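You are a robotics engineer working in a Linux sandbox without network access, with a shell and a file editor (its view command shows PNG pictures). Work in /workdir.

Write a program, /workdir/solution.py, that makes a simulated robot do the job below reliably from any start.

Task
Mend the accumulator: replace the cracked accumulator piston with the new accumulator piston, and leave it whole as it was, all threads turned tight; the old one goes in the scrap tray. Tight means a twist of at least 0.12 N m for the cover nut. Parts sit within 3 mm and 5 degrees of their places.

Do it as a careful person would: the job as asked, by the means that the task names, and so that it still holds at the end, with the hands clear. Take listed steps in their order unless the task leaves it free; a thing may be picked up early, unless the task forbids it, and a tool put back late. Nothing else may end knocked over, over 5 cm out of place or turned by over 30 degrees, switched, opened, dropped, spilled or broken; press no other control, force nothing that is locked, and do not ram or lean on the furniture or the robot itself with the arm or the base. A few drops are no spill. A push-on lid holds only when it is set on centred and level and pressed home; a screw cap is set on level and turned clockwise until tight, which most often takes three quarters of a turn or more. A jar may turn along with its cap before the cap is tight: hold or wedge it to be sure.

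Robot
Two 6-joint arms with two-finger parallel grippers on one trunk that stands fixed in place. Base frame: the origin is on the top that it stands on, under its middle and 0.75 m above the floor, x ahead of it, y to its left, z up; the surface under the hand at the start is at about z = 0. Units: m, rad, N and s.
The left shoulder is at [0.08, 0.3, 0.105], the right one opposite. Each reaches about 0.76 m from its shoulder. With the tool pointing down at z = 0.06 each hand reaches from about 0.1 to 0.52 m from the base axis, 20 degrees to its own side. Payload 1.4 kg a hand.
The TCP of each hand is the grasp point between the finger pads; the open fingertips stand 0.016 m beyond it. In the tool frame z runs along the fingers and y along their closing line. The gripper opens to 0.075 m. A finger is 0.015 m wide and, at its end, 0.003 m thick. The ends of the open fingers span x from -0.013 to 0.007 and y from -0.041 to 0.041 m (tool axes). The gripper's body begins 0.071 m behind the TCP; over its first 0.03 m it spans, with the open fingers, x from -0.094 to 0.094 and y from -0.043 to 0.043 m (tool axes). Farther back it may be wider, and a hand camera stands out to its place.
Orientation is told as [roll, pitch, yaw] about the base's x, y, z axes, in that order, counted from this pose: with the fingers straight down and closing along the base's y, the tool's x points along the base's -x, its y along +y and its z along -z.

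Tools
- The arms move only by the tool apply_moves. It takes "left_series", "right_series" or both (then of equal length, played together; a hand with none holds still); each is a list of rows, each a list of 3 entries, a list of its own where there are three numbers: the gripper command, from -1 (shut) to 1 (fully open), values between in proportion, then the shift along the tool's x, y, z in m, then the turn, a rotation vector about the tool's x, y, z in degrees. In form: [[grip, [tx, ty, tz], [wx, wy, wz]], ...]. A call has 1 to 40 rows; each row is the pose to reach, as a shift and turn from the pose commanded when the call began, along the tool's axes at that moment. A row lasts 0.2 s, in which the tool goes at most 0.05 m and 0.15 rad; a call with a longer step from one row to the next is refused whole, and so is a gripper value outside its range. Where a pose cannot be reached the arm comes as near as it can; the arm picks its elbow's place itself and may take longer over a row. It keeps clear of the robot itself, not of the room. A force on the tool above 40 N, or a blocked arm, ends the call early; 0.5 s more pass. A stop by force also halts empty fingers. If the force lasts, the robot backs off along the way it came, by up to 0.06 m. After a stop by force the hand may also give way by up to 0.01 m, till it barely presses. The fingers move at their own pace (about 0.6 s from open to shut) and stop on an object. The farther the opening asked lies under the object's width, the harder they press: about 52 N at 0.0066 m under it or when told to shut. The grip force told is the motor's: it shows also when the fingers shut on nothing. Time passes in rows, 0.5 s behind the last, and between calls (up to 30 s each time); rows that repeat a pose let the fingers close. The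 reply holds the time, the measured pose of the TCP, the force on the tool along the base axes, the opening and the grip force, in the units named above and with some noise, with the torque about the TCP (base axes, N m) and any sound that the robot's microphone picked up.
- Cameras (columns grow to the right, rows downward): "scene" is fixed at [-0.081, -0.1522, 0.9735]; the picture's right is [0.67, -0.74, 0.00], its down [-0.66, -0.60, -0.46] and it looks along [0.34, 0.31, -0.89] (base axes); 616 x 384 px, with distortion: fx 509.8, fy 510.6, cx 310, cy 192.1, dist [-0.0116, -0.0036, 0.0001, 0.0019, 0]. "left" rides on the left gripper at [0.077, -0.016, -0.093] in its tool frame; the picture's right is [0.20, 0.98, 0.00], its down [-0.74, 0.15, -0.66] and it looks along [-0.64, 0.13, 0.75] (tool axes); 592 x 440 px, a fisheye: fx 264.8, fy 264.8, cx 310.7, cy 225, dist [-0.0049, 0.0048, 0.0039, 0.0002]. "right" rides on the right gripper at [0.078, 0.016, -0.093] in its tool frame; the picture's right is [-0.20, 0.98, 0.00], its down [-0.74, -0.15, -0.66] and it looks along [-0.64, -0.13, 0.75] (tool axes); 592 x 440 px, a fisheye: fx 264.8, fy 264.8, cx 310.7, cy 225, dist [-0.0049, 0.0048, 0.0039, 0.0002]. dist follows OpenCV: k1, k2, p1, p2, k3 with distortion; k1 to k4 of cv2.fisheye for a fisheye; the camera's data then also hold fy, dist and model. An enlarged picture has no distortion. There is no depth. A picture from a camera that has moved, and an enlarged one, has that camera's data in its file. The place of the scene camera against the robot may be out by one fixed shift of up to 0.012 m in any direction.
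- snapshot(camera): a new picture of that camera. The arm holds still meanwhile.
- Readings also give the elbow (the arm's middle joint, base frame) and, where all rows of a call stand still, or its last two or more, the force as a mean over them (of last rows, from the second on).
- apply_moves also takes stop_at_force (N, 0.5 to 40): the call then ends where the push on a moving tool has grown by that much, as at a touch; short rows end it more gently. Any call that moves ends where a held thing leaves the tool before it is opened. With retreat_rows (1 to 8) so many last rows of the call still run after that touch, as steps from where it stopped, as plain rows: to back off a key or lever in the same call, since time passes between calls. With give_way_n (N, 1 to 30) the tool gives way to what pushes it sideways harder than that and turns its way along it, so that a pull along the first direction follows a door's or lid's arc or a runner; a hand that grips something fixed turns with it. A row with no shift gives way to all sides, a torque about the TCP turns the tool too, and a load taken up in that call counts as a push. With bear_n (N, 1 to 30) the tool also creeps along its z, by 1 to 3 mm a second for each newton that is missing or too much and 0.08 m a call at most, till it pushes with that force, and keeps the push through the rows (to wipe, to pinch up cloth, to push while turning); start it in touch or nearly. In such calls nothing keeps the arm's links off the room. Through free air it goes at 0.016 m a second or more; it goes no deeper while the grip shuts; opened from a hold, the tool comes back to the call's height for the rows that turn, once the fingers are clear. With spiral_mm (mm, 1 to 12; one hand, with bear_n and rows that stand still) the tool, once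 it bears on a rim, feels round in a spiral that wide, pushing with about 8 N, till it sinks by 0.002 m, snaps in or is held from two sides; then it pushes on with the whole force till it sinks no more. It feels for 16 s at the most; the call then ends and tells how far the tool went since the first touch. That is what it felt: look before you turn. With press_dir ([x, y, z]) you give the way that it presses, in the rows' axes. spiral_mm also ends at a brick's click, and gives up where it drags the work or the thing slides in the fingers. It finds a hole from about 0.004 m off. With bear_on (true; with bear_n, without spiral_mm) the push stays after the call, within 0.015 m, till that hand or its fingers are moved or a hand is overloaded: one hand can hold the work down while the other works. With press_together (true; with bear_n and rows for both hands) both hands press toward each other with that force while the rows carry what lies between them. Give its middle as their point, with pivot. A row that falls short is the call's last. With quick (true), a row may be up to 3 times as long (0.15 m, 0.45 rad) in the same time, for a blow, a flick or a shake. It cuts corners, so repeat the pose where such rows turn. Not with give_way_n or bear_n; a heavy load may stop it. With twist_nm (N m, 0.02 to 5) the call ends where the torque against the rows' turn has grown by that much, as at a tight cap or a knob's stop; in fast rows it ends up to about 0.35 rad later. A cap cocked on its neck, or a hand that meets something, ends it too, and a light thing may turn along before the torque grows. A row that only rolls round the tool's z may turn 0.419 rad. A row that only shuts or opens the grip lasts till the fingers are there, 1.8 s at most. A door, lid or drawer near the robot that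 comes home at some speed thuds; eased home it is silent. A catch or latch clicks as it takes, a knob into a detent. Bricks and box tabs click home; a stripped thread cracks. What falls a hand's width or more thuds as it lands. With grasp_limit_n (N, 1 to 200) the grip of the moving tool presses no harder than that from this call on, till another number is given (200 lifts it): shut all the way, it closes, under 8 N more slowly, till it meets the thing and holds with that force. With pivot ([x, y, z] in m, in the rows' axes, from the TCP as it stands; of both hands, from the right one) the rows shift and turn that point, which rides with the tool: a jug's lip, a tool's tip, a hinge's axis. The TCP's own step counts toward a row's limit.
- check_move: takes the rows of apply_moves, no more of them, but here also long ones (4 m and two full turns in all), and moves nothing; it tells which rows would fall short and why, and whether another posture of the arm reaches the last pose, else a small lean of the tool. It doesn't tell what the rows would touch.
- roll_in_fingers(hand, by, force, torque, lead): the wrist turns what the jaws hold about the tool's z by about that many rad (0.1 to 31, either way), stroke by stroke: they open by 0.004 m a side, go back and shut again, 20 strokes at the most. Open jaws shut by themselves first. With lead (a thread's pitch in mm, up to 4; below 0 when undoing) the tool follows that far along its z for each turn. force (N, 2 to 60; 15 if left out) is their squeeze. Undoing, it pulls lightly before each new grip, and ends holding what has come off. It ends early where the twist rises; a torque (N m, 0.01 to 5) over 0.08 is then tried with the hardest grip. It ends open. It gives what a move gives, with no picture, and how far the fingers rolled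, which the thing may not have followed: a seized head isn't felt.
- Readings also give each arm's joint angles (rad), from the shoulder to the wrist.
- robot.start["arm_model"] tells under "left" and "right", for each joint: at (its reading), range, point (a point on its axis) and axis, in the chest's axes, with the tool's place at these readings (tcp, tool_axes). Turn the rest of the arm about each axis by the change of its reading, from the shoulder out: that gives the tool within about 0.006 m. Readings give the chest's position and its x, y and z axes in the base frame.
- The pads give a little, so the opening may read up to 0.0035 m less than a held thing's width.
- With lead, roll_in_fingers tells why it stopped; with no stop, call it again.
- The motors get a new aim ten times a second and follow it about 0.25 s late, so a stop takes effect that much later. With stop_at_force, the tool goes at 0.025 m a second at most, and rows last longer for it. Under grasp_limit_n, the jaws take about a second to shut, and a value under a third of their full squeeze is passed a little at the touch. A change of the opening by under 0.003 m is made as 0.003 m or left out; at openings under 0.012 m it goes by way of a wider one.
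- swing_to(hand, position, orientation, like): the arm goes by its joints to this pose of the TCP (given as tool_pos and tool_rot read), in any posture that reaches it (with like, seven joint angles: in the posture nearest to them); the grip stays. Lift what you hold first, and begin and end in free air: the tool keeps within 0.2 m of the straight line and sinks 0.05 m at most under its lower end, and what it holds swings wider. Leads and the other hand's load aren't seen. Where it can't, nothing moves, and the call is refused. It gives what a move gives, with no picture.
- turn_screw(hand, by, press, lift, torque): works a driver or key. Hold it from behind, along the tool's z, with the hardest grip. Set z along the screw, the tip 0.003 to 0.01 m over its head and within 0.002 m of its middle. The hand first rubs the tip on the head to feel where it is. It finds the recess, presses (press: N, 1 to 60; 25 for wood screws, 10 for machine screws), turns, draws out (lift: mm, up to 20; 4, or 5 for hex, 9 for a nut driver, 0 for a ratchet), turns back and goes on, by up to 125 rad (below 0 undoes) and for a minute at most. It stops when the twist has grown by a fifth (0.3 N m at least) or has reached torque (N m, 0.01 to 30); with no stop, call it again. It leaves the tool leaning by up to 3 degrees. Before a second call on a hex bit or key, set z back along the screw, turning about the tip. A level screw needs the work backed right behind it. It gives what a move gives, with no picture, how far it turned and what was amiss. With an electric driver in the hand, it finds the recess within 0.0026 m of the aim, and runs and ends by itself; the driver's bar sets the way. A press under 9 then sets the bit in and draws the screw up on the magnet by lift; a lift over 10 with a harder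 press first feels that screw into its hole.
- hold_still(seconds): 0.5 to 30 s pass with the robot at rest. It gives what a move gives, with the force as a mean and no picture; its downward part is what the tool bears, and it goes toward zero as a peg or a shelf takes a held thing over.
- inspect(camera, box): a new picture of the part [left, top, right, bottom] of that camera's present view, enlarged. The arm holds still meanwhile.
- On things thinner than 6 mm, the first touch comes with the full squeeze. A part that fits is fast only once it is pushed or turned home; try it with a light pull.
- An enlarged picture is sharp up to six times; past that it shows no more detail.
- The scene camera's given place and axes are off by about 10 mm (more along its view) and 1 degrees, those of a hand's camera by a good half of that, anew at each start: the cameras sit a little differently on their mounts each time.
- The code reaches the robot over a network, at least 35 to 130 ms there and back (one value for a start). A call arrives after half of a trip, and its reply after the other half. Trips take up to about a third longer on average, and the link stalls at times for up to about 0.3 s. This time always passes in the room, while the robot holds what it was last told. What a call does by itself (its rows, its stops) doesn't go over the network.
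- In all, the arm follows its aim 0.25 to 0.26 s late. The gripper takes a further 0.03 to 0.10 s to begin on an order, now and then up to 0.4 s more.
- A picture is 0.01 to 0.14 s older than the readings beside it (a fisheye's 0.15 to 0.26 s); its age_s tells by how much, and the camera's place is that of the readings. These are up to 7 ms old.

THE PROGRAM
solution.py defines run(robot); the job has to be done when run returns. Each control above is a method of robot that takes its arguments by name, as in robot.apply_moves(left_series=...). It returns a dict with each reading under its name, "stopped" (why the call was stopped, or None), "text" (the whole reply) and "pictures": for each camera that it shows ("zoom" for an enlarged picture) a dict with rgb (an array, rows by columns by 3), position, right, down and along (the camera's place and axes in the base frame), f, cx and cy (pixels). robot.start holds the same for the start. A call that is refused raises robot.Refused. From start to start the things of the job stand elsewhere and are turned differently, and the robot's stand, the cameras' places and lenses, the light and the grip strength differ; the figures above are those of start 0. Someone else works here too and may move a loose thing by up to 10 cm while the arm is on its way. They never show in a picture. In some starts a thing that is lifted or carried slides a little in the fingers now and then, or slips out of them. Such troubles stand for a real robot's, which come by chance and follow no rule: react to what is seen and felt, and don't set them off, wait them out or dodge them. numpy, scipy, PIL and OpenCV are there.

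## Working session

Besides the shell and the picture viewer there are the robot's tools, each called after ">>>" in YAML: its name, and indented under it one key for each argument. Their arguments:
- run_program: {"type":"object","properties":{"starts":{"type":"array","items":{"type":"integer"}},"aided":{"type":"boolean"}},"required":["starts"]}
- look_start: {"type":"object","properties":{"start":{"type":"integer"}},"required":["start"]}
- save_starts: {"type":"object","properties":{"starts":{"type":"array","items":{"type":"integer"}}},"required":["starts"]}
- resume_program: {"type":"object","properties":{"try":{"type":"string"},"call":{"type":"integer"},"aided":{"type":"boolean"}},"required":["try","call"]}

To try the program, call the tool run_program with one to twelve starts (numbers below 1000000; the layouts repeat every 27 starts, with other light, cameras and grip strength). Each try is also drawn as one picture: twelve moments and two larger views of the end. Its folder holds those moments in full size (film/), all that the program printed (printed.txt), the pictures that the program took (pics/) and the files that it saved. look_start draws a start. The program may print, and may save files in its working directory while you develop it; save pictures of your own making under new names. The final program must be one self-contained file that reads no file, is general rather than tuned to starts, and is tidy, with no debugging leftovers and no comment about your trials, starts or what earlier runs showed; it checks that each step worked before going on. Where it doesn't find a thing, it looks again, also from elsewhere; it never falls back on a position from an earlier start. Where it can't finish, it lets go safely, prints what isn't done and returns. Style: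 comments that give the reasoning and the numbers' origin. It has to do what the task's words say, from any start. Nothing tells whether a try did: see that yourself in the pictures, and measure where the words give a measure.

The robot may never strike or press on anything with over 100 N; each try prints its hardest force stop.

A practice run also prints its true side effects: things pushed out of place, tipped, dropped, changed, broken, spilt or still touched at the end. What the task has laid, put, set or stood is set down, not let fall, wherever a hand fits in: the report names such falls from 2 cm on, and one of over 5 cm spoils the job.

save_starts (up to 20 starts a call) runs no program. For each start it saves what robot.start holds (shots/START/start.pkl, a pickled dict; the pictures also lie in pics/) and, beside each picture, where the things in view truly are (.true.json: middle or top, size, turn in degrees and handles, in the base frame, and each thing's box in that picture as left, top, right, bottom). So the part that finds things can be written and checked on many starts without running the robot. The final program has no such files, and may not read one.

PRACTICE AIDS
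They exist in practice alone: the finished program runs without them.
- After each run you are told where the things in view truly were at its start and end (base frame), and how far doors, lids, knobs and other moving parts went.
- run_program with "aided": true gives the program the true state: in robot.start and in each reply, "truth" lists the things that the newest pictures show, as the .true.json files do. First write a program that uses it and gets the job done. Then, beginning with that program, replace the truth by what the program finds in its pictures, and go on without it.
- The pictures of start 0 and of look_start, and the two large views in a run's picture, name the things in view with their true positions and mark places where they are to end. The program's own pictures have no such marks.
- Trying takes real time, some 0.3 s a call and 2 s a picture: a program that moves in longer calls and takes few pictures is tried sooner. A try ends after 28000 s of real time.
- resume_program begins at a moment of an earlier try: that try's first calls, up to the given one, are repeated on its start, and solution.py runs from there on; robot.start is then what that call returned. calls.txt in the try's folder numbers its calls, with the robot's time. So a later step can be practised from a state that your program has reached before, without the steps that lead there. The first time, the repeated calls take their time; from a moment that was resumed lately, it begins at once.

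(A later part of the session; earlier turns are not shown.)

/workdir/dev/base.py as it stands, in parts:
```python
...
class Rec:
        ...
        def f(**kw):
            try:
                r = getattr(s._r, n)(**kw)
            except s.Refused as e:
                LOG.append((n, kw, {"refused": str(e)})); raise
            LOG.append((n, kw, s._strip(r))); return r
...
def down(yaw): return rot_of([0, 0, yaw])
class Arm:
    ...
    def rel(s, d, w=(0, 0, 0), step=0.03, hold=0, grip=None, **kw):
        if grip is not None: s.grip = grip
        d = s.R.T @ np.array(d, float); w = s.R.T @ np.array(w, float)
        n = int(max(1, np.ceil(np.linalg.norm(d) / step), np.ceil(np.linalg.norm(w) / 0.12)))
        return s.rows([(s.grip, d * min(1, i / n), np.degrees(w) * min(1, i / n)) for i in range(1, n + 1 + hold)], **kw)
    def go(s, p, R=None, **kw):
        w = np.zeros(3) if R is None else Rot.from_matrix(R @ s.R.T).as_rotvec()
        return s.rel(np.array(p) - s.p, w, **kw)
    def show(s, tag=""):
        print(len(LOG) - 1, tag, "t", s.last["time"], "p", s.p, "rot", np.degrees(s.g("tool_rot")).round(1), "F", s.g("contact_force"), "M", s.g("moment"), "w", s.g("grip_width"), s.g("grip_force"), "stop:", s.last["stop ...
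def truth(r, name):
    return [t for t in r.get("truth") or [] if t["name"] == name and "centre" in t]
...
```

>>> run_program:
  starts: [0]
  aided: true

```text
start 0: the program ran to its end; ended at 40 s after 49 calls; force stops 0; side effects: none; picture: runs/004_start0/film.png
truly, at the start (base frame, m): new accumulator piston middle [0.131, 0.0, 0.022], turned -3.0 degrees; accumulator cover middle [0.248, 0.13, 0.067], turned -90.0 degrees; cover nut middle [0.288, 0.13, 0.065], turned -90.0 degrees; cover nut middle [0.208, 0.176, 0.065], turned -90.0 degrees; cover nut middle [0.209, 0.084, 0.065], turned -90.0 degrees; scrap tray top [0.258, -0.073, 0.004], turned -5.0 degrees; pump cover middle [0.31, -0.3, 0.012], turned -90.0 degrees; leaflet middle [0.526, 0.196, 0.133], turned -92.0 degrees; outer rotor middle [0.2, -0.325, 0.006], turned -90.0 degrees; pump dowel middle [0.355, -0.505, 0.017], turned -90.0 degrees; leaflet middle [0.564, -0.47, 0.133], turned -90.0 degrees; pump body middle [0.235, -0.47, 0.018], turned -90.0 degrees; pump dowel middle [0.355, -0.545, 0.017], turned -90.0 degrees; scrap tray middle [0.258, -0.073, 0.014], turned -5.0 degrees; pump screw middle [0.355, -0.585, 0.014], turned -90.0 degrees; pump screw middle [0.355, -0.625, 0.014], turned -90.0 degrees
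truly, at the end (base frame, m): new accumulator piston middle [0.131, 0.0, 0.022], turned -3.0 degrees; accumulator cover middle [0.248, 0.13, 0.067], turned -90.0 degrees; cover nut middle [0.288, 0.13, 0.065], turned -90.0 degrees; cover nut middle [0.208, 0.176, 0.065], turned -90.0 degrees; cover nut middle [0.209, 0.084, 0.065], turned -90.0 degrees; scrap tray top [0.258, -0.073, 0.004], turned -5.0 degrees; pump cover middle [0.31, -0.3, 0.012], turned -90.0 degrees; outer rotor middle [0.2, -0.325, 0.006], turned -90.0 degrees; pump dowel middle [0.355, -0.505, 0.017], turned -90.0 degrees; leaflet middle [0.564, -0.47, 0.133], turned -90.0 degrees; scrap tray middle [0.258, -0.073, 0.014], turned -5.0 degrees; pump body middle [0.235, -0.47, 0.018], turned -90.0 degrees; pump dowel middle [0.355, -0.545, 0.017], turned -90.0 degrees; leaflet middle [0.526, 0.196, 0.133], turned -92.0 degrees; pump screw middle [0.355, -0.585, 0.014], turned -90.0 degrees; pump screw middle [0.355, -0.625, 0.014], turned -90.0 degrees
 stop: None
31 [0 1 0] t 24.7 p [0.2402 0.1292 0.1391] rot [  0.    0.  -44.4] F [ 3.1 -3.9  3.4] M [-0.02  0.06  0.09] w 0.0 38.9 stop: None
32 [ 0 -1  0] t 25.6 p [0.2401 0.1291 0.1391] rot [  0.    0.  -44.4] F [ 3.1 -2.8  2.3] M [0.04 0.04 0.05] w 0.0 38.7 stop: None
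33 [ 0 -1  0] t 26.4 p [0.2401 0.1291 0.139 ] rot [  0.    0.  -44.4] F [ 1.8 -1.8  1.4] M [0.01 0.05 0.03] w 0.0 38.8 stop: None
34 [ 0 -1  0] t 27.2 p [0.2401 0.1291 0.139 ] rot [  0.    0.1 -44.4] F [ 0.5 -1.4  1.7] M [-0.01  0.06  0.07] w 0.0 39.1 stop: None
35 [ 0 -1  0] t 28.1 p [0.2397 0.1284 0.1392] rot [ -0.1   0.1 -44.5] F [ 1.2 -0.4  0.9] M [-0.01  0.06  0.  ] w 0.0 39.5 stop: None
36 [ 0 -1  0] t 28.9 p [0.2395 0.1282 0.1391] rot [  0.    0.1 -44.6] F [ 0.3  0.2 -0.6] M [-0.03  0.05 -0.01] w 0.0 39.3 stop: None
37 [ 0 -1  0] t 29.8 p [0.2395 0.1282 0.1391] rot [  0.    0.1 -44.6] F [-0.5  0.7 -0.1] M [-0.04  0.08  0.01] w 0.0 39.4 stop: None
38 [ 0  0 -1] t 30.6 p [0.2395 0.1278 0.1389] rot [  0.    0.  -44.6] F [1.2 0.5 1. ] M [-0.01  0.07  0.  ] w 0.0 39.1 stop: None
39 [ 0  0 -1] t 31.6 p [0.2405 0.1273 0.1388] rot [  0.   -0.3 -44.6] F [ 2.  -1.1  1.8] M [ 0.01  0.05 -0.03] w 0.0 39.2 stop: None
40 [ 0  0 -1] t 32.4 p [0.241  0.1265 0.1384] rot [  0.   -0.5 -44.6] F [ 1.6 -0.9  2.6] M [ 0.02  0.06 -0.01] w 0.0 38.8 stop: None
41 [ 0  0 -1] t 33.2 p [0.2415 0.1261 0.138 ] rot [  0.   -0.7 -44.6] F [ 3.  -1.8  1.8] M [0.04 0.04 0.  ] w 0.0 38.8 stop: None
42 [ 0  0 -1] t 34.1 p [0.2411 0.1264 0.1363] rot [  0.   -0.5 -44.6] F [ 2.2 -1.5  3.2] M [-0.01  0.07 -0.02] w 0.0 39.0 stop: None
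43 [ 0  0 -1] t 34.9 p [0.2413 0.1263 0.1362] rot [  0.   -0.5 -44.6] F [ 3.3 -2.1  2.5] M [ 0.02  0.09 -0.02] w 0.0 39.0 stop: None
44 [0 0 1] t 35.8 p [0.241  0.1261 0.1362] rot [  0.   -0.5 -44.7] F [ 1.7 -1.5  1.8] M [0.03 0.03 0.  ] w 0.0 39.5 stop: None
45 [0 0 1] t 36.6 p [0.2409 0.1262 0.1362] rot [  0.   -0.5 -44.7] F [ 2.3 -1.2  0.8] M [-0.01  0.06 -0.03] w 0.0 39.1 stop: None
46 [0 0 1] t 37.4 p [0.2408 0.1262 0.1362] rot [  0.   -0.5 -44.7] F [1.1 0.6 0.5] M [-0.02  0.06 -0.03] w 0.0 38.7 stop: None
47 [0 0 1] t 38.3 p [0.2408 0.1265 0.1363] rot [  0.   -0.4 -44.6] F [ 0.5  0.1 -0.6] M [-0.02  0.03 -0.01] w 0.0 38.3 stop: None
48 [0 0 1] t 39.1 p [0.2408 0.1266 0.1363] rot [  0.   -0.4 -44.6] F [-0.2  0.  -1.4] M [-0.03 -0.01  0.01] w 0.0 38.7 stop: None
49 [0 0 1] t 40.0 p [0.2406 0.1267 0.1365] rot [  0.   -0.4 -44.7] F [-1.3  2.6 -2.7] M [-0.05  0.03  0.  ] w 0.0 38.7 stop: None
```

```bash
cd /workdir; head -62 runs/004_start0/printed.txt | cut -c1-400; ls runs/004_start0/pics | grep png | head -20;  ls runs/004_start0/pics | wc -l
```

```text
left hand would fall short: row 1 (row 1: joint 4 at its end (1 is at the shoulder); short by 0.265 m and 0.0 rad; no clear posture reaches the last pose from here)
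dict_keys(['stopped', 'text', 'left hand would fall short', 'truth', 'pictures'])
2  t 1.3 p [0.3358 0.2796 0.1391] rot [-0.7 -0.1 -0.4] F [4.4 0.2 2.3] M [-0.07 -0.09 -0.03] w 0.075 0.1 stop: None
time: 1.3
left_tool_pos: [0.3358, 0.2796, 0.1391]
left_tool_rot: [-0.012, -0.002, -0.007]
left_contact_force: [4.4, 0.2, 2.3]
left_moment: [-0.07, -0.09, -0.03]
left_grip_width: 0.075
left_grip_force: 0.1
left_joint angles: [0.059, 0.183, 0.0, 1.569, 1.388, 1.56, 0.051]
left_elbow: [0.1281, 0.296, 0.3649]
right_tool_pos: [0.3971, -0.2943, 0.1225]
right_tool_rot: [0.009, 0.02, -0.003]
right_contact_force: [0.1, 0.3, 0.3]
right_moment: [0.0, 0.04, 0.01]
right_grip_width: 0.075
right_grip_force: 0.2
right_joint angles: [0.01, 0.449, 0.0, 1.286, 1.426, 1.562, 0.014]
right_elbow: [0.1939, -0.2989, 0.3431]
left joints allow a turn about the tool's z of: [2.269, -2.094]
chest position: [-0.0002, -0.0001, 0.105]
chest axes: [[1.0, 0.0, 0.0], [0.0, 1.0, 0.0], [0.0, 0.0, 1.0]]
dict_keys(['stopped', 'text', 'time', 'left_tool_pos', 'left_tool_rot', 'left_contact_force', 'left_moment', 'left_grip_width', 'left_grip_force', 'left_joint angles', 'left_elbow', 'right_tool_pos', 'right_tool_rot', 'right_contact_force', 'right_moment', 'right_grip_width', 'right_grip_force', 'right_joint angles', 'right_elbow', "left joints allow a turn about the tool's z of", 'chest position'
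3  t 3.4 p [0.2277 0.132  0.1387] rot [ -0.2   1.1 -42.9] F [-1.7  1.4 -1.4] M [-0.02  0.03  0.05] w 0.075 0.1 stop: None
4  t 4.2 p [0.2318 0.1306 0.1416] rot [  0.    0.2 -44.4] F [-3.9  3.2 -2.5] M [-0.05  0.08  0.05] w 0.075 0.0 stop: None
5  t 5.1 p [0.2342 0.1299 0.1394] rot [  0.    0.3 -44.7] F [-4.   2.9 -2.7] M [0.05 0.04 0.05] w 0.075 0.0 stop: None
taken
10  t 7.5 p [0.2352 0.1297 0.1394] rot [ -0.1   0.1 -44.6] F [-4.3  2.4 -2.3] M [-0.01  0.06  0.08] w 0.0261 0.1 stop: None
12  t 9.3 p [0.2354 0.1296 0.1395] rot [  0.    0.1 -44.6] F [-3.7  3.1 -3.3] M [0.01 0.08 0.06] w 0.0 38.6 stop: None
14 [1 0 0] t 10.3 p [0.2365 0.129  0.1394] rot [  0.    0.1 -44.5] F [-4.7  3.1 -3.2] M [0.01 0.06 0.05] w 0.0 38.6 stop: None
15 [1 0 0] t 11.2 p [0.2368 0.1291 0.1394] rot [  0.    0.1 -44.4] F [-5.1  3.4 -2.6] M [-0.03  0.04  0.05] w 0.0 39.0 stop: None
16 [1 0 0] t 12.0 p [0.2373 0.1295 0.1393] rot [  0.    0.1 -44.4] F [-4.7  3.5 -2.6] M [0.04 0.04 0.07] w 0.0 39.0 stop: None
17 [1 0 0] t 12.9 p [0.2381 0.1289 0.139 ] rot [  0.    0.1 -44.4] F [-4.3  3.  -3.9] M [-0.03  0.02  0.07] w 0.0 39.2 stop: None
18 [1 0 0] t 13.7 p [0.2385 0.1292 0.139 ] rot [  0.    0.1 -44.4] F [-4.5  3.4 -2.4] M [0.02 0.05 0.04] w 0.0 39.2 stop: None
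19 [1 0 0] t 14.6 p [0.2404 0.1291 0.1389] rot [  0.    0.1 -44.3] F [-5.   3.4 -3. ] M [-0.01  0.07  0.02] w 0.0 39.2 stop: None
20 [-1  0  0] t 15.4 p [0.2405 0.129  0.1389] rot [  0.    0.1 -44.4] F [-4.5  4.2 -2.9] M [-0.01  0.11  0.08] w 0.0 39.1 stop: None
21 [-1  0  0] t 16.2 p [0.2404 0.1287 0.139 ] rot [  0.    0.1 -44.4] F [-3.2  2.2 -2.4] M [0.01 0.07 0.03] w 0.0 38.4 stop: None
22 [-1  0  0] t 17.1 p [0.2403 0.1286 0.139 ] rot [ -0.1   0.  -44.5] F [-2.9  2.4 -1.5] M [0.   0.07 0.04] w 0.0 38.6 stop: None
23 [-1  0  0] t 17.9 p [0.2398 0.1281 0.1391] rot [ -0.1   0.  -44.5] F [-1.1  1.  -0.8] M [-0.01  0.07  0.  ] w 0.0 38.9 stop: None
24 [-1  0  0] t 18.8 p [0.2396 0.128  0.1392] rot [  0.    0.  -44.6] F [-0.7  0.4  0. ] M [0.02 0.04 0.02] w 0.0 38.9 stop: None
25 [-1  0  0] t 19.6 p [0.2394 0.1277 0.1392] rot [  0.    0.  -44.6] F [ 0.5  1.4 -0.5] M [-0.01  0.06 -0.01] w 0.0 38.8 stop: None
26 [0 1 0] t 20.4 p [0.2395 0.1278 0.1392] rot [  0.    0.  -44.6] F [ 0.9 -0.7  0.5] M [0.01 0.04 0.03] w 0.0 39.3 stop: None
27 [0 1 0] t 21.3 p [0.2395 0.1278 0.1392] rot [  0.    0.  -44.6] F [ 0.6 -0.1  1.4] M [-0.02  0.03 -0.02] w 0.0 38.7 stop: None
28 [0 1 0] t 22.2 p [0.2397 0.1283 0.1393] rot [  0.    0.  -44.5] F [ 1.3 -0.9  0.7] M [-0.04  0.   -0.01] w 0.0 38.5 stop: None
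29 [0 1 0] t 23.0 p [0.2399 0.1286 0.1393] rot [  0.    0.  -44.5] F [ 1.6 -1.4  0.6] M [0.   0.05 0.01] w 0.0 39.0 stop: None
30 [0 1 0] t 23.9 p [0.2403 0.129  0.1393] rot [  0.    0.  -44.4] F [ 1.5 -3.2  1.1] M [0.03 0.05 0.06] w 0.0 38.8 stop: None
31 [0 1 0] t 24.7 p [0.2402 0.1292 0.1391] rot [  0.    0.  -44.4] F [ 3.1 -3.9  3.4] M [-0.02  0.06  0.09] w 0.0 38.9 stop: None
32 [ 0 -1  0] t 25.6 p [0.2401 0.1291 0.1391] rot [  0.    0.  -44.4] F [ 3.1 -2.8  2.3] M [0.04 0.04 0.05] w 0.0 38.7 stop: None
33 [ 0 -1  0] t 26.4 p [0.2401 0.1291 0.139 ] rot [  0.    0.  -44.4] F [ 1.8 -1.8  1.4] M [0.01 0.05 0.03] w 0.0 38.8 stop: None
34 [ 0 -1  0] t 27.2 p [0.2401 0.1291 0.139 ] rot [  0.    0.1 -44.4] F [ 0.5 -1.4  1.7] M [-0.01  0.06  0.07] w 0.0 39.1 stop: None
35 [ 0 -1  0] t 28.1 p [0.2397 0.1284 0.1392] rot [ -0.1   0.1 -44.5] F [ 1.2 -0.4  0.9] M [-0.01  0.06  0.  ] w 0.0 39.5 stop: None
36 [ 0 -1  0] t 28.9 p [0.2395 0.1282 0.1391] rot [  0.    0.1 -44.6] F [ 0.3  0.2 -0.6] M [-0.03  0.05 -0.01] w 0.0 39.3 stop: None
37 [ 0 -1  0] t 29.8 p [0.2395 0.1282 0.1391] rot [  0.    0.1 -44.6] F [-0.5  0.7 -0.1] M [-0.04  0.08  0.01] w 0.0 39.4 stop: None
38 [ 0  0 -1] t 30.6 p [0.2395 0.1278 0.1389] rot [  0.    0.  -44.6] F [1.2 0.5 1. ] M [-0.01  0.07  0.  ] w 0.0 39.1 stop: None
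39 [ 0  0 -1] t 31.6 p [0.2405 0.1273 0.1388] rot [  0.   -0.3 -44.6] F [ 2.  -1.1  1.8] M [ 0.01  0.05 -0.03] w 0.0 39.2 stop: None
40 [ 0  0 -1] t 32.4 p [0.241  0.1265 0.1384] rot [  0.   -0.5 -44.6] F [ 1.6 -0.9  2.6] M [ 0.02  0.06 -0.01] w 0.0 38.8 stop: None
41 [ 0  0 -1] t 33.2 p [0.2415 0.1261 0.138 ] rot [  0.   -0.7 -44.6] F [ 3.  -1.8  1.8] M [0.04 0.04 0.  ] w 0.0 38.8 stop: None
42 [ 0  0 -1] t 34.1 p [0.2411 0.1264 0.1363] rot [  0.   -0.5 -44.6] F [ 2.2 -1.5  3.2] M [-0.01  0.07 -0.02] w 0.0 39.0 stop: None
43 [ 0  0 -1] t 34.9 p [0.2413 0.1263 0.1362] rot [  0.   -0.5 -44.6] F [ 3.3 -2.1  2.5] M [ 0.02  0.09 -0.02] w 0.0 39.0 stop: None
44 [0 0 1] t 35.8 p [0.241  0.1261 0.1362] rot [  0.   -0.5 -44.7] F [ 1.7 -1.5  1.8] M [0.03 0.03 0.  ] w 0.0 39.5 stop: None
45 [0 0 1] t 36.6 p [0.2409 0.1262 0.1362] rot [  0.   -0.5 -44.7] F [ 2.3 -1.2  0.8] M [-0.01  0.06 -0.03] w 0.0 39.1 stop: None
000_left.png
000_right.png
000_scene.png
007_left.png
008_scene.png
009_zoom.png
010_zoom.png
012_left.png
014_left.png
18
```

```bash
cd /workdir; cat > mont.py <<'E'
import sys
from PIL import Image
# usage: mont.py out cols scale files...
out,cols,sc=sys.argv[1],int(sys.argv[2]),float(sys.argv[3]); fs=sys.argv[4:]
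ims=[Image.open(f).convert('RGB') for f in fs]
w=max(i.width for i in ims); h=max(i.height for i in ims)
rows=(len(ims)+cols-1)//cols
M=Image.new('RGB',(w*cols,h*rows))
for k,i in enumerate(ims): M.paste(i,((k%cols)*w,(k//cols)*h))
if sc!=1: M=M.resize((int(M.width*sc),int(M.height*sc)),Image.LANCZOS)
M.save(out)
E
P=runs/004_start0/pics; python3 mont.py v/a.png 3 1 $P/007_left.png $P/008_scene.png $P/009_zoom.png $P/010_zoom.png $P/012_left.png $P/014_left.png; cat $P/009_zoom.json; cat $P/007_left.json
```

```text
{"position": [0.1693, 0.1734, 0.2332], "right": [0.5414, 0.8408, -0.0002], "down": [0.6348, -0.4087, 0.6557], "along": [0.5513, -0.3551, -0.755], "f": 470.6, "cx": 297.8, "cy": 449.8, "age_s": 0.179}{"position": [0.1691, 0.1735, 0.2333], "right": [0.5417, 0.8406, 0.0001], "down": [0.6352, -0.4095, 0.6549], "along": [0.5506, -0.3546, -0.7558], "f": 264.8, "cx": 310.7, "cy": 225.0, "fy": 264.8, "dist": [-0.0049, 0.0048, 0.0039, 0.0002], "model": "fisheye", "age_s": 0.185}
```

View /workdir/v/a.png

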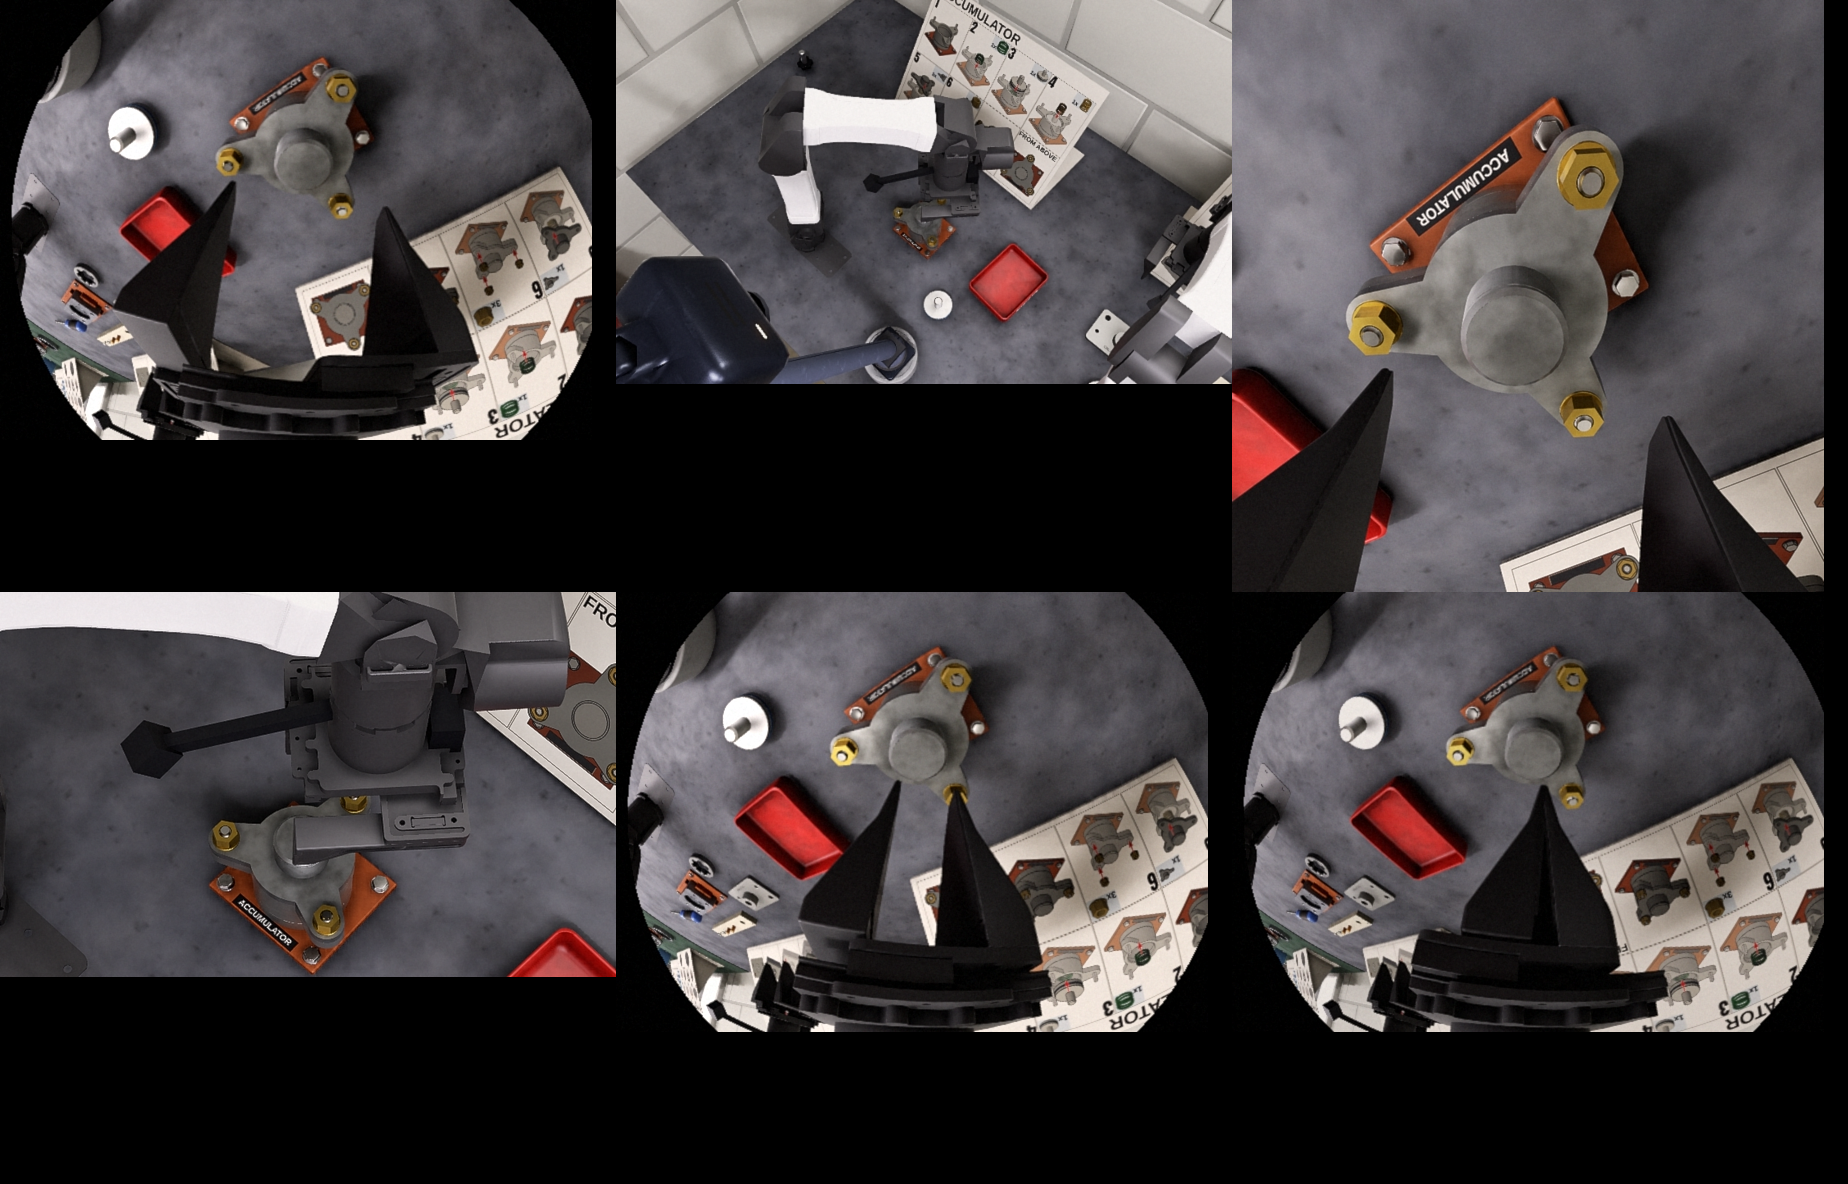

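```bash
cd /workdir; cat > dev/e2.py <<'E'
def main(robot):
    a = Arm(robot, "left")
    n = np.array([t["centre"] for t in truth(robot.start, "cover nut")]); c = n.mean(0) * [1, 1, 0]
    yaw = np.arctan2(c[1] - 0.3, c[0] - 0.06)
    a.go([0.33, 0.28, 0.14], down(0))
    def shot():
        a.show()
        robot.inspect(camera="left", box=[170, 40, 450, 290])
    for i in range(2): a.go(c + [0, 0, 0.14], down(yaw))
    shot()
    for dy in (-1.6, -0.8, 0, 0.8, 1.6):
        for i in range(2): a.go(c + [0, 0, 0.12], down(yaw + dy))
        shot()
    a.go(c + [0, 0, 0.12], down(yaw))
    for k in range(3):
        for i in range(2): a.go(n[k] + [0, 0, 0.045], down(yaw))
        shot()
    for i in range(2): a.go(c + [0, 0, 0.14], down(yaw))
    u = np.array([np.cos(yaw), np.sin(yaw), 0]); v = np.array([-u[1], u[0], 0])
    for i in range(2): a.go(c - 0.05 * u + [0, 0, 0.11], Rot.from_rotvec(-0.4 * v).as_matrix() @ down(yaw))
    shot()
    for i in range(2): a.go(c + 0.05 * v + [0, 0, 0.12], Rot.from_rotvec(-0.4 * u).as_matrix() @ down(yaw))
    shot()
    for i in range(2): a.go(c - 0.05 * v + [0, 0, 0.12], Rot.from_rotvec(0.4 * u).as_matrix() @ down(yaw))
    shot()
    a.go(c + [0, 0, 0.14], down(yaw))
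    for i in range(2): a.go([0.3, 0.3, 0.06], down(0))
    for g in (1, 0, -0.5, -1):
        a.rel([0, 0, 0], grip=g, hold=3)
        shot()
    a.rel([0, 0, 0], grip=1, hold=3)
    robot.snapshot(camera="left")
    p = truth(robot.start, "new accumulator piston")[0]
    robot.inspect(camera="scene", box=[t for t in truth(robot.start, "accumulator cover")][0]["box"] + np.array([-12, -12, 12, 16]) if False else [262, 185, 352, 265])
E
cat dev/base.py dev/e2.py > solution.py
```

```text
(no output)
```

>>> run_program:
  starts: [0]
  aided: true

```text
start 0: the program ran to its end; ended at 55 s after 54 calls; force stops 0; side effects: none; picture: runs/005_start0/film.png
truly, at the start (base frame, m): new accumulator piston middle [0.131, 0.0, 0.022], turned -3.0 degrees; accumulator cover middle [0.248, 0.13, 0.067], turned -90.0 degrees; cover nut middle [0.288, 0.13, 0.065], turned -90.0 degrees; cover nut middle [0.208, 0.176, 0.065], turned -90.0 degrees; cover nut middle [0.209, 0.084, 0.065], turned -90.0 degrees; scrap tray top [0.258, -0.073, 0.004], turned -5.0 degrees; pump cover middle [0.31, -0.3, 0.012], turned -90.0 degrees; leaflet middle [0.526, 0.196, 0.133], turned -92.0 degrees; outer rotor middle [0.2, -0.325, 0.006], turned -90.0 degrees; pump dowel middle [0.355, -0.505, 0.017], turned -90.0 degrees; leaflet middle [0.564, -0.47, 0.133], turned -90.0 degrees; pump body middle [0.235, -0.47, 0.018], turned -90.0 degrees; pump dowel middle [0.355, -0.545, 0.017], turned -90.0 degrees; scrap tray middle [0.258, -0.073, 0.014], turned -5.0 degrees; pump screw middle [0.355, -0.585, 0.014], turned -90.0 degrees; pump screw middle [0.355, -0.625, 0.014], turned -90.0 degrees
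truly, at the end (base frame, m): new accumulator piston middle [0.131, 0.0, 0.022], turned -3.0 degrees; accumulator cover middle [0.248, 0.13, 0.067], turned -90.0 degrees; cover nut middle [0.288, 0.13, 0.065], turned -90.0 degrees; cover nut middle [0.208, 0.176, 0.065], turned -90.0 degrees; cover nut middle [0.209, 0.084, 0.065], turned -90.0 degrees; scrap tray top [0.258, -0.073, 0.004], turned -5.0 degrees; pump cover middle [0.31, -0.3, 0.012], turned -90.0 degrees; outer rotor middle [0.2, -0.325, 0.006], turned -90.0 degrees; leaflet middle [0.526, 0.196, 0.133], turned -92.0 degrees; pump dowel middle [0.355, -0.505, 0.017], turned -90.0 degrees; leaflet middle [0.564, -0.47, 0.133], turned -90.0 degrees; pump body middle [0.235, -0.47, 0.018], turned -90.0 degrees; pump dowel middle [0.355, -0.545, 0.017], turned -90.0 degrees; scrap tray middle [0.258, -0.073, 0.014], turned -5.0 degrees; pump screw middle [0.355, -0.585, 0.014], turned -90.0 degrees; pump screw middle [0.355, -0.625, 0.014], turned -90.0 degrees
3  t 4.1 p [0.2327 0.1309 0.1412] rot [  0.1   0.2 -44.3] F [-3.7  2.3 -2.4] M [-0.04  0.09  0.05] w 0.075 0.0 stop: None
6  t 8.6 p [0.2367 0.1282 0.1203] rot [   0.7    0.  -136.9] F [ 3.  -3.3  2.9] M [-0.04  0.06  0.07] w 0.075 0.1 stop: None
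9  t 11.7 p [0.236  0.1289 0.12  ] rot [  0.2  -0.2 -89.2] F [-3.6  3.6 -3. ] M [-0.02 -0.01 -0.04] w 0.075 0.1 stop: None
12  t 14.7 p [0.2336 0.1301 0.1205] rot [  0.    0.  -43.1] F [-3.2  3.  -3.2] M [-0.01 -0.04 -0.04] w 0.075 0.0 stop: None
15  t 17.8 p [0.2351 0.1298 0.1198] rot [0.2 0.2 2.6] F [ 2.9 -4.1  3.1] M [ 0.01  0.01 -0.04] w 0.075 0.1 stop: None
18  t 21.0 p [0.2349 0.1299 0.1202] rot [ 0.  -0.1 48.2] F [ 4.  -2.5  2.4] M [-0.01  0.01 -0.08] w 0.075 0.0 stop: None
22  t 26.5 p [0.289  0.1289 0.1105] rot [  0.1  -0.2 -45.2] F [-5.8  2.7 -2.6] M [0.01 0.03 0.02] w 0.075 0.0 stop: None
25  t 28.9 p [0.2071 0.1749 0.1091] rot [  0.    0.4 -44.1] F [ 4.6 -2.   1.6] M [ 0.07  0.   -0.05] w 0.075 0.0 stop: None
28  t 31.4 p [0.2099 0.0822 0.1112] rot [ -0.2  -0.7 -43.8] F [-1.8  5.4 -2.8] M [-0.01  0.03 -0.05] w 0.075 0.0 stop: None
33  t 35.9 p [0.2029 0.1621 0.112 ] rot [  0.3 -24.3 -44.7] F [0.4 0.1 2.4] M [ 0.08  0.02 -0.07] w 0.075 0.1 stop: None
36  t 38.5 p [0.2669 0.167  0.1241] rot [-23.5   0.3 -44.4] F [-5.1  1.7 -1.9] M [ 0.07 -0.08  0.02] w 0.075 0.1 stop: None
39  t 41.5 p [0.2005 0.0953 0.1226] rot [ 23.7  -0.3 -43.3] F [-0.5  4.6 -1.7] M [-0.08  0.06 -0.01] w 0.075 0.0 stop: None
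44  t 47.5 p [0.301  0.2951 0.0576] rot [-1.6  0.3 -0.7] F [ 0.9 -1.   1.6] M [-0.03  0.06  0.03] w 0.075 0.0 stop: None
46  t 49.3 p [0.3015 0.2952 0.0562] rot [-1.5  0.2 -0.8] F [ 1.3 -0.8  1.6] M [-0.05  0.09 -0.02] w 0.038 0.2 stop: None
48  t 51.0 p [0.3013 0.2954 0.0562] rot [-1.5  0.2 -0.8] F [ 1.6 -0.8  1.6] M [-0.05  0.07  0.01] w 0.019 0.2 stop: None
50  t 52.8 p [0.3011 0.2955 0.0561] rot [-1.5  0.3 -0.7] F [ 0.5 -0.5  0.5] M [-0.04  0.03  0.03] w 0.0 40.1 stop: None
```

```bash
cd /workdir; P=runs/005_start0/pics; ls $P | grep png | tr '\n' ' '; python3 mont.py v/a.png 6 0.52 $P/*zoom.png
```

```text
000_left.png 000_right.png 000_scene.png 004_zoom.png 008_zoom.png 011_zoom.png 015_zoom.png 018_zoom.png 022_zoom.png 027_zoom.png 030_zoom.png 034_zoom.png 039_zoom.png 043_zoom.png 046_zoom.png 052_zoom.png 055_zoom.png 057_zoom.png 059_zoom.png 062_left.png 063_zoom.png 
```

View /workdir/v/a.png

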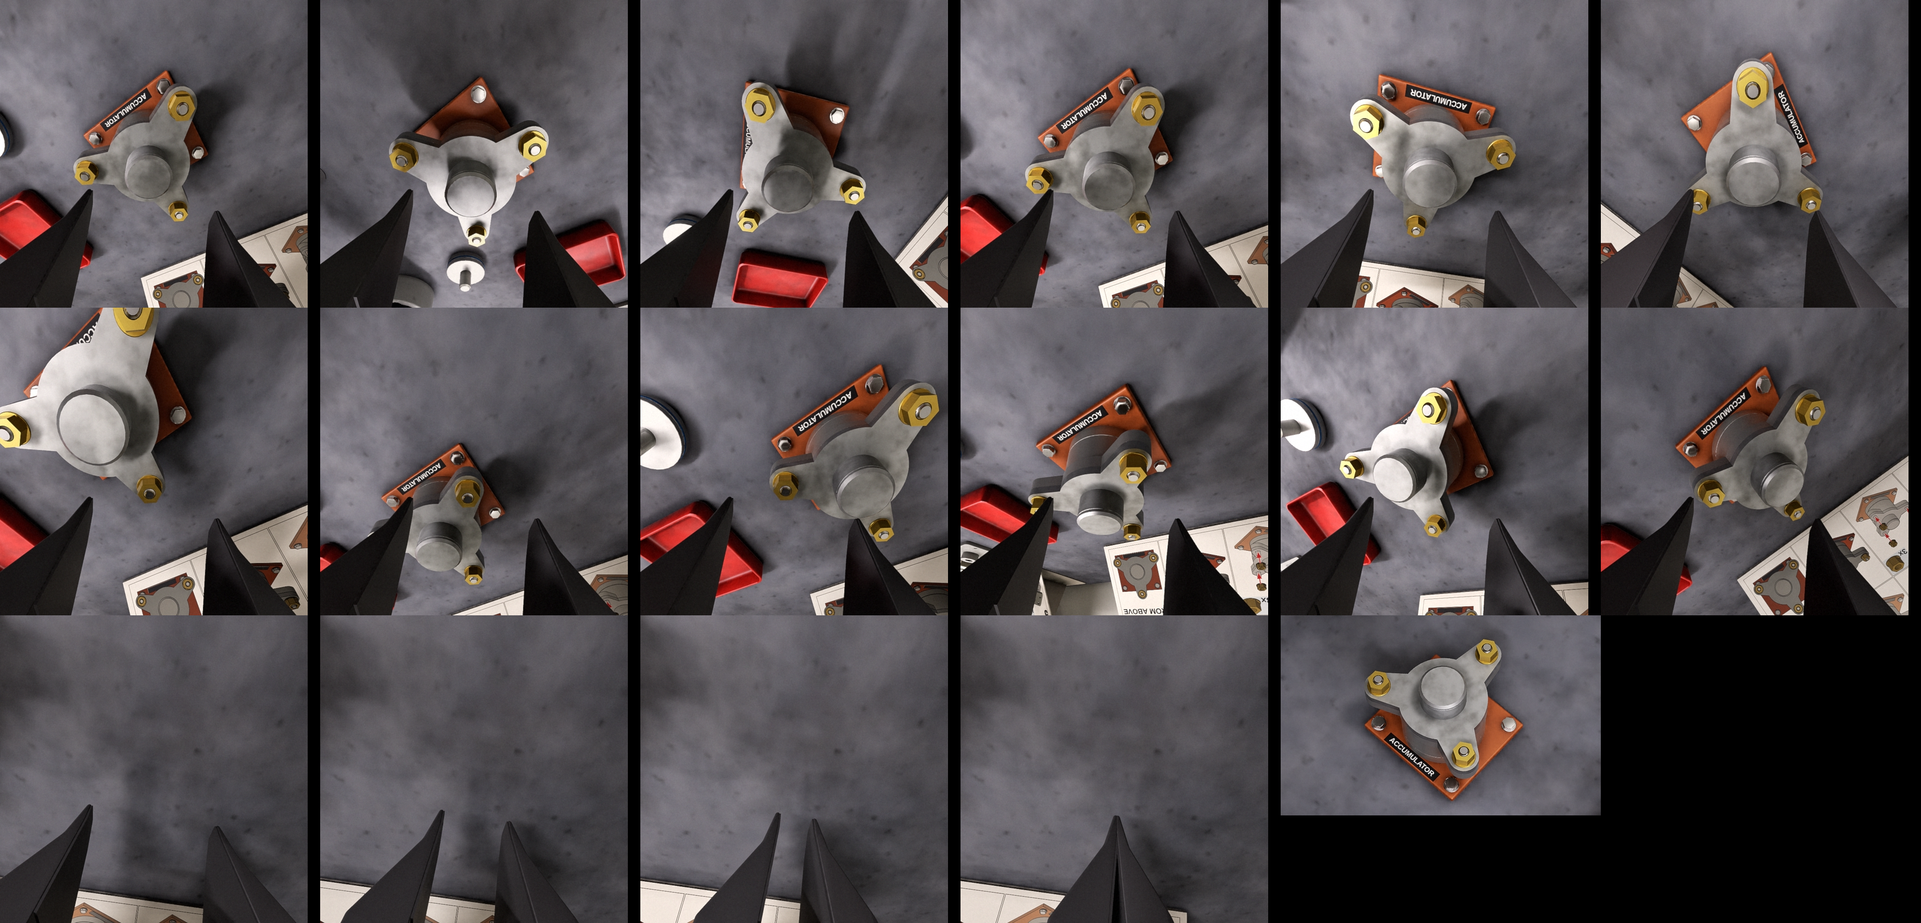

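```bash
cd /workdir; cat > dev/vis.py <<'E'
import numpy as np, cv2
from scipy.spatial.transform import Rotation as Rot

def frame(R=np.eye(3), p=(0, 0, 0)):
    T = np.eye(4); T[:3, :3] = R; T[:3, 3] = p
    return T
def rz(a): return Rot.from_rotvec([0, 0, a]).as_matrix()
def flat(x, y, z=0., yaw=0.): return frame(rz(yaw), (x, y, z))
def inv(T): return frame(T[:3, :3].T, -T[:3, :3].T @ T[:3, 3])
def put(T, P): return np.asarray(P) @ T[:3, :3].T + T[:3, 3]
def step(x): return frame(Rot.from_rotvec(x[3:]).as_matrix(), x[:3])
def gap(T): return np.r_[T[:3, 3], Rot.from_matrix(T[:3, :3]).as_rotvec()]
def unit(v): return v / np.maximum(np.linalg.norm(v, axis=-1, keepdims=True), 1e-12)

class View:
    def __init__(s, pic):
        s.rgb = pic["rgb"]; s.f, s.c = pic["f"], np.array([pic["cx"], pic["cy"]])
        U, _, V = np.linalg.svd(np.array([pic["right"], pic["down"], pic["along"]]).T)
        s.pose = frame(U @ V, pic["position"])
        g = cv2.GaussianBlur(np.log(s.rgb.astype(np.float32) + 25), (0, 0), 0.8)
        s.gx, s.gy = cv2.Scharr(g, -1, 1, 0) / 32, cv2.Scharr(g, -1, 0, 1) / 32
    def px(s, P): return s.f * P[..., :2] / np.maximum(P[..., 2:], 1e-3) + s.c
    def inside(s, uv, m=3): return (uv > m).all(-1) & (uv < np.array(s.rgb.shape[1::-1]) - 1 - m).all(-1)
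    def at(s, img, uv): return cv2.remap(img, uv[..., 0].astype(np.float32), uv[..., 1].astype(np.float32), cv2.INTER_LINEAR, borderMode=cv2.BORDER_REPLICATE)

def circle(r, n=24, at=(0, 0), phase=0.):
    a = phase + np.arange(n) * 2 * np.pi / n
    return np.c_[np.cos(a), np.sin(a)] * r + at

class Shape:
    def __init__(s):
        s.P, s.T, s.solids, s.rods = np.zeros((0, 3)), np.zeros((0, 3)), [], []
    def line(s, a, b, n=None, pitch=0.002):
        a, b = np.array(a, float), np.array(b, float)
        n = n or max(2, int(np.linalg.norm(b - a) / pitch))
        s.P = np.r_[s.P, a + (b - a) * ((np.arange(n) + 0.5) / n)[:, None]]; s.T = np.r_[s.T, np.tile(unit(b - a), (n, 1))]
        return s
    def arc(s, r, z, at=(0, 0), a0=0, a1=2 * np.pi, n=24):
        a = a0 + (np.arange(n) + 0.5) / n * (a1 - a0)
        s.P = np.r_[s.P, np.c_[r * np.cos(a) + at[0], r * np.sin(a) + at[1], a * 0 + z]]; s.T = np.r_[s.T, np.c_[-np.sin(a), np.cos(a), 0 * a]]
        return s
    def prism(s, poly, z0, z1):
        poly = np.array(poly); e = unit(np.roll(poly, -1, 0) - poly); n = np.c_[e[:, 1], -e[:, 0], 0 * e[:, 0]]
        s.solids.append(np.r_[np.c_[n, (n[:, :2] * poly).sum(1)], [[0, 0, 1, z1], [0, 0, -1, -z0]]])
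        return s
    def rod(s, r, z0, z1, at=(0, 0), n=6, solid=True):
        s.rods.append((np.array(at), r, z0, z1, n))
        return s.prism(circle(r, 20, at), z0, z1) if solid else s
    def add(s, o, T=np.eye(4), edges=True):
        if edges:
            s.P = np.r_[s.P, put(T, o.P)]; s.T = np.r_[s.T, o.T @ T[:3, :3].T]
            s.rods += [(put(T, np.r_[c, 0])[:2], r, z0 + T[2, 3], z1 + T[2, 3], n) for c, r, z0, z1, n in o.rods]
        for h in o.solids:
            n = h[:, :3] @ T[:3, :3].T; s.solids.append(np.c_[n, h[:, 3] + n @ T[:3, 3]])
        return s
    def edges(s, eye):
        P, T = [s.P], [s.T]
        for c, r, z0, z1, n in s.rods:
            d = eye[:2] - c; a = np.arccos(min(1, r / max(np.linalg.norm(d), 1e-6)))
            for b in np.arctan2(d[1], d[0]) + np.array([a, -a]):
                P.append(np.c_[np.tile(c + r * np.array([np.cos(b), np.sin(b)]), (n, 1)), z0 + (z1 - z0) * (np.arange(n) + 0.5) / n]); T.append(np.tile([0, 0, 1.], (n, 1)))
        return np.concatenate(P), np.concatenate(T)
    def hides(s, eye, P, grow=-0.0002):
        out = np.zeros(len(P), bool)
        for h in s.solids:
            a = h[:, :3] @ eye - h[:, 3] - grow; b = (P - eye) @ h[:, :3].T
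            t = -a / np.where(np.abs(b) < 1e-12, 1e-12, b)
            out |= np.maximum(np.where(b < 0, t, 0).max(1), 0) < np.minimum(np.where(b >= 0, t, 1).min(1), 1)
        return out

def peaks(view, uv, n, reach, keep=5):
    s = np.arange(-reach, reach + 1.); t = n[:, ::-1] * [1, -1]
    g = 0
    for k in (-1.5, 0, 1.5):
        q = uv[:, None] + s[None, :, None] * n[:, None] + k * t[:, None]
        g = g + (view.at(view.gx, q) * n[:, None, :1] + view.at(view.gy, q) * n[:, None, 1:]) / 3
    e = np.sqrt((g ** 2).mean(2))
    l, m, r = e[:, :-2], e[:, 1:-1], e[:, 2:]
    top = np.where((m > l) & (m >= r), m, 0)
    i = np.argsort(-top, 1)[:, :keep]; take = lambda a: np.take_along_axis(a, i, 1)
    off = s[1:-1][i] + take(0.5 * (l - r) / np.minimum(l - 2 * m + r, -1e-9)).clip(-.5, .5)
    return off, take(top)

def project(view, T, P, D):
    Pc = put(T, P); uv = view.px(Pc); t = view.px(Pc + 1e-4 * D @ T[:3, :3].T) - uv
    return uv, unit(t)[:, ::-1] * [1, -1]

def draw(view, items, scale=1.5):
    im = cv2.resize(view.rgb, None, fx=scale, fy=scale, interpolation=cv2.INTER_CUBIC)
    for shape, T, col in items:
        eye = inv(T)[:3, 3]; P, D = shape.edges(eye); ok = ~shape.hides(eye, P)
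        for u in view.px(put(T, P[ok])):
            cv2.circle(im, tuple((((u + .5) * scale - .5) * 16).astype(int).tolist()), 14, col, -1, cv2.LINE_AA, 4)
    return im
E
cat > dev/util.py <<'E'
import glob, json, pickle, numpy as np
from PIL import Image
def load(png):
    d = json.load(open(png[:-4] + ".json")); d["rgb"] = np.array(Image.open(png).convert("RGB")); return d
def tile(ims, cols, out, sc=1):
    w = max(i.shape[1] for i in ims); h = max(i.shape[0] for i in ims)
    M = Image.new("RGB", (w * cols, h * ((len(ims) + cols - 1) // cols)))
    for k, i in enumerate(ims): M.paste(Image.fromarray(np.ascontiguousarray(i)), ((k % cols) * w, (k // cols) * h))
    if sc != 1: M = M.resize((int(M.width * sc), int(M.height * sc)), Image.LANCZOS)
    M.save(out)
def pics(run, kind="zoom"):
    """[(call no, call name, args, reply, picture)]"""
    L = pickle.load(open(run + "/log.pkl", "rb")); fs = sorted(glob.glob(run + f"/pics/*_{kind}.png"), key=lambda f: int(f.split("/")[-1].split("_")[0]))
    idx = [i for i, l in enumerate(L) if kind in l[2].get("pictures", {})]
    fs = fs[len(fs) - len(idx):]
    return L, [(i, load(f)) for i, f in zip(idx, fs)]
E
cat > dev/m1.py <<'E'
import sys; sys.path.insert(0,'dev')
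from vis import *; from util import *
G=dict(px0=-0.048,px1=0.048,py=0.048,pz=0.006,disc=0.036,ear=0.012,root=0.017,boss=0.018,cham=0.0015,hexr=0.0085,flange=0.0095,stud=0.003,studz=0.072,lx0=-0.046,lx1=-0.038,ly=0.028)
def model(g):
    s=Shape()
    pl=[(g['px0'],-g['py']),(g['px1'],-g['py']),(g['px1'],g['py']),(g['px0'],g['py'])]
    s.prism(pl,0,g['pz'])
    for i in range(4): s.line(np.r_[pl[i-1],g['pz']],np.r_[pl[i],g['pz']],20)
    pl=[(g['lx0'],-g['ly']),(g['lx1'],-g['ly']),(g['lx1'],g['ly']),(g['lx0'],g['ly'])]
    for i in range(4): s.line(np.r_[pl[i-1],g['pz']],np.r_[pl[i],g['pz']],[12,3][i%2])
    s.prism(circle(g['disc']),0,0.059)
    s.rod(g['boss'],0.059,0.082-g['cham']).arc(g['boss']-g['cham'],0.082,n=40).arc(g['boss'],0.082-g['cham'],n=40)
    for k in range(3):
        e=Shape(); x0=np.sqrt(g['disc']**2-g['root']**2); al=np.arctan2(g['root']-g['ear'],0.053-x0)
        a=np.linspace(-np.pi/2+al,np.pi/2-al,9); tip=np.c_[0.053+g['ear']*np.cos(a),g['ear']*np.sin(a)]
        e.prism(np.r_[[(x0,-g['root'])],tip,[(x0,g['root'])]],0.044,0.059)
        e.line((x0,-g['root'],0.059),np.r_[tip[0],0.059],10).line((x0,g['root'],0.059),np.r_[tip[-1],0.059],10).arc(g['ear'],0.059,(0.053,0),a[0],a[-1],14)
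        b=np.arcsin(g['root']/g['disc']); e.arc(g['disc'],0.059,(0,0),b,2*np.pi/3-b,16)
        h=circle(g['hexr'],6,(0.053,0),g.get('ph',0)); e.prism(h,0.059,0.070)
        for i in range(6): e.line(np.r_[h[i-1],0.070],np.r_[h[i],0.070],4)
        e.arc(g['stud'],g['studz'],(0.053,0),n=12)
        s.add(e,flat(0,0,0,k*2*np.pi/3))
    return s
if __name__=='__main__':
    L,ps=pics('runs/005_start0')
    A=flat(0.235,0.13); s=model(G)
    ims=[]
    for i,p in [ps[-1],ps[3]]:
        v=View(p); ims.append(draw(v,[(s,inv(v.pose)@A,(0,255,0))]))
    tile(ims,2,'v/a.png')
E
python3 dev/m1.py
```

```text
(no output)
```

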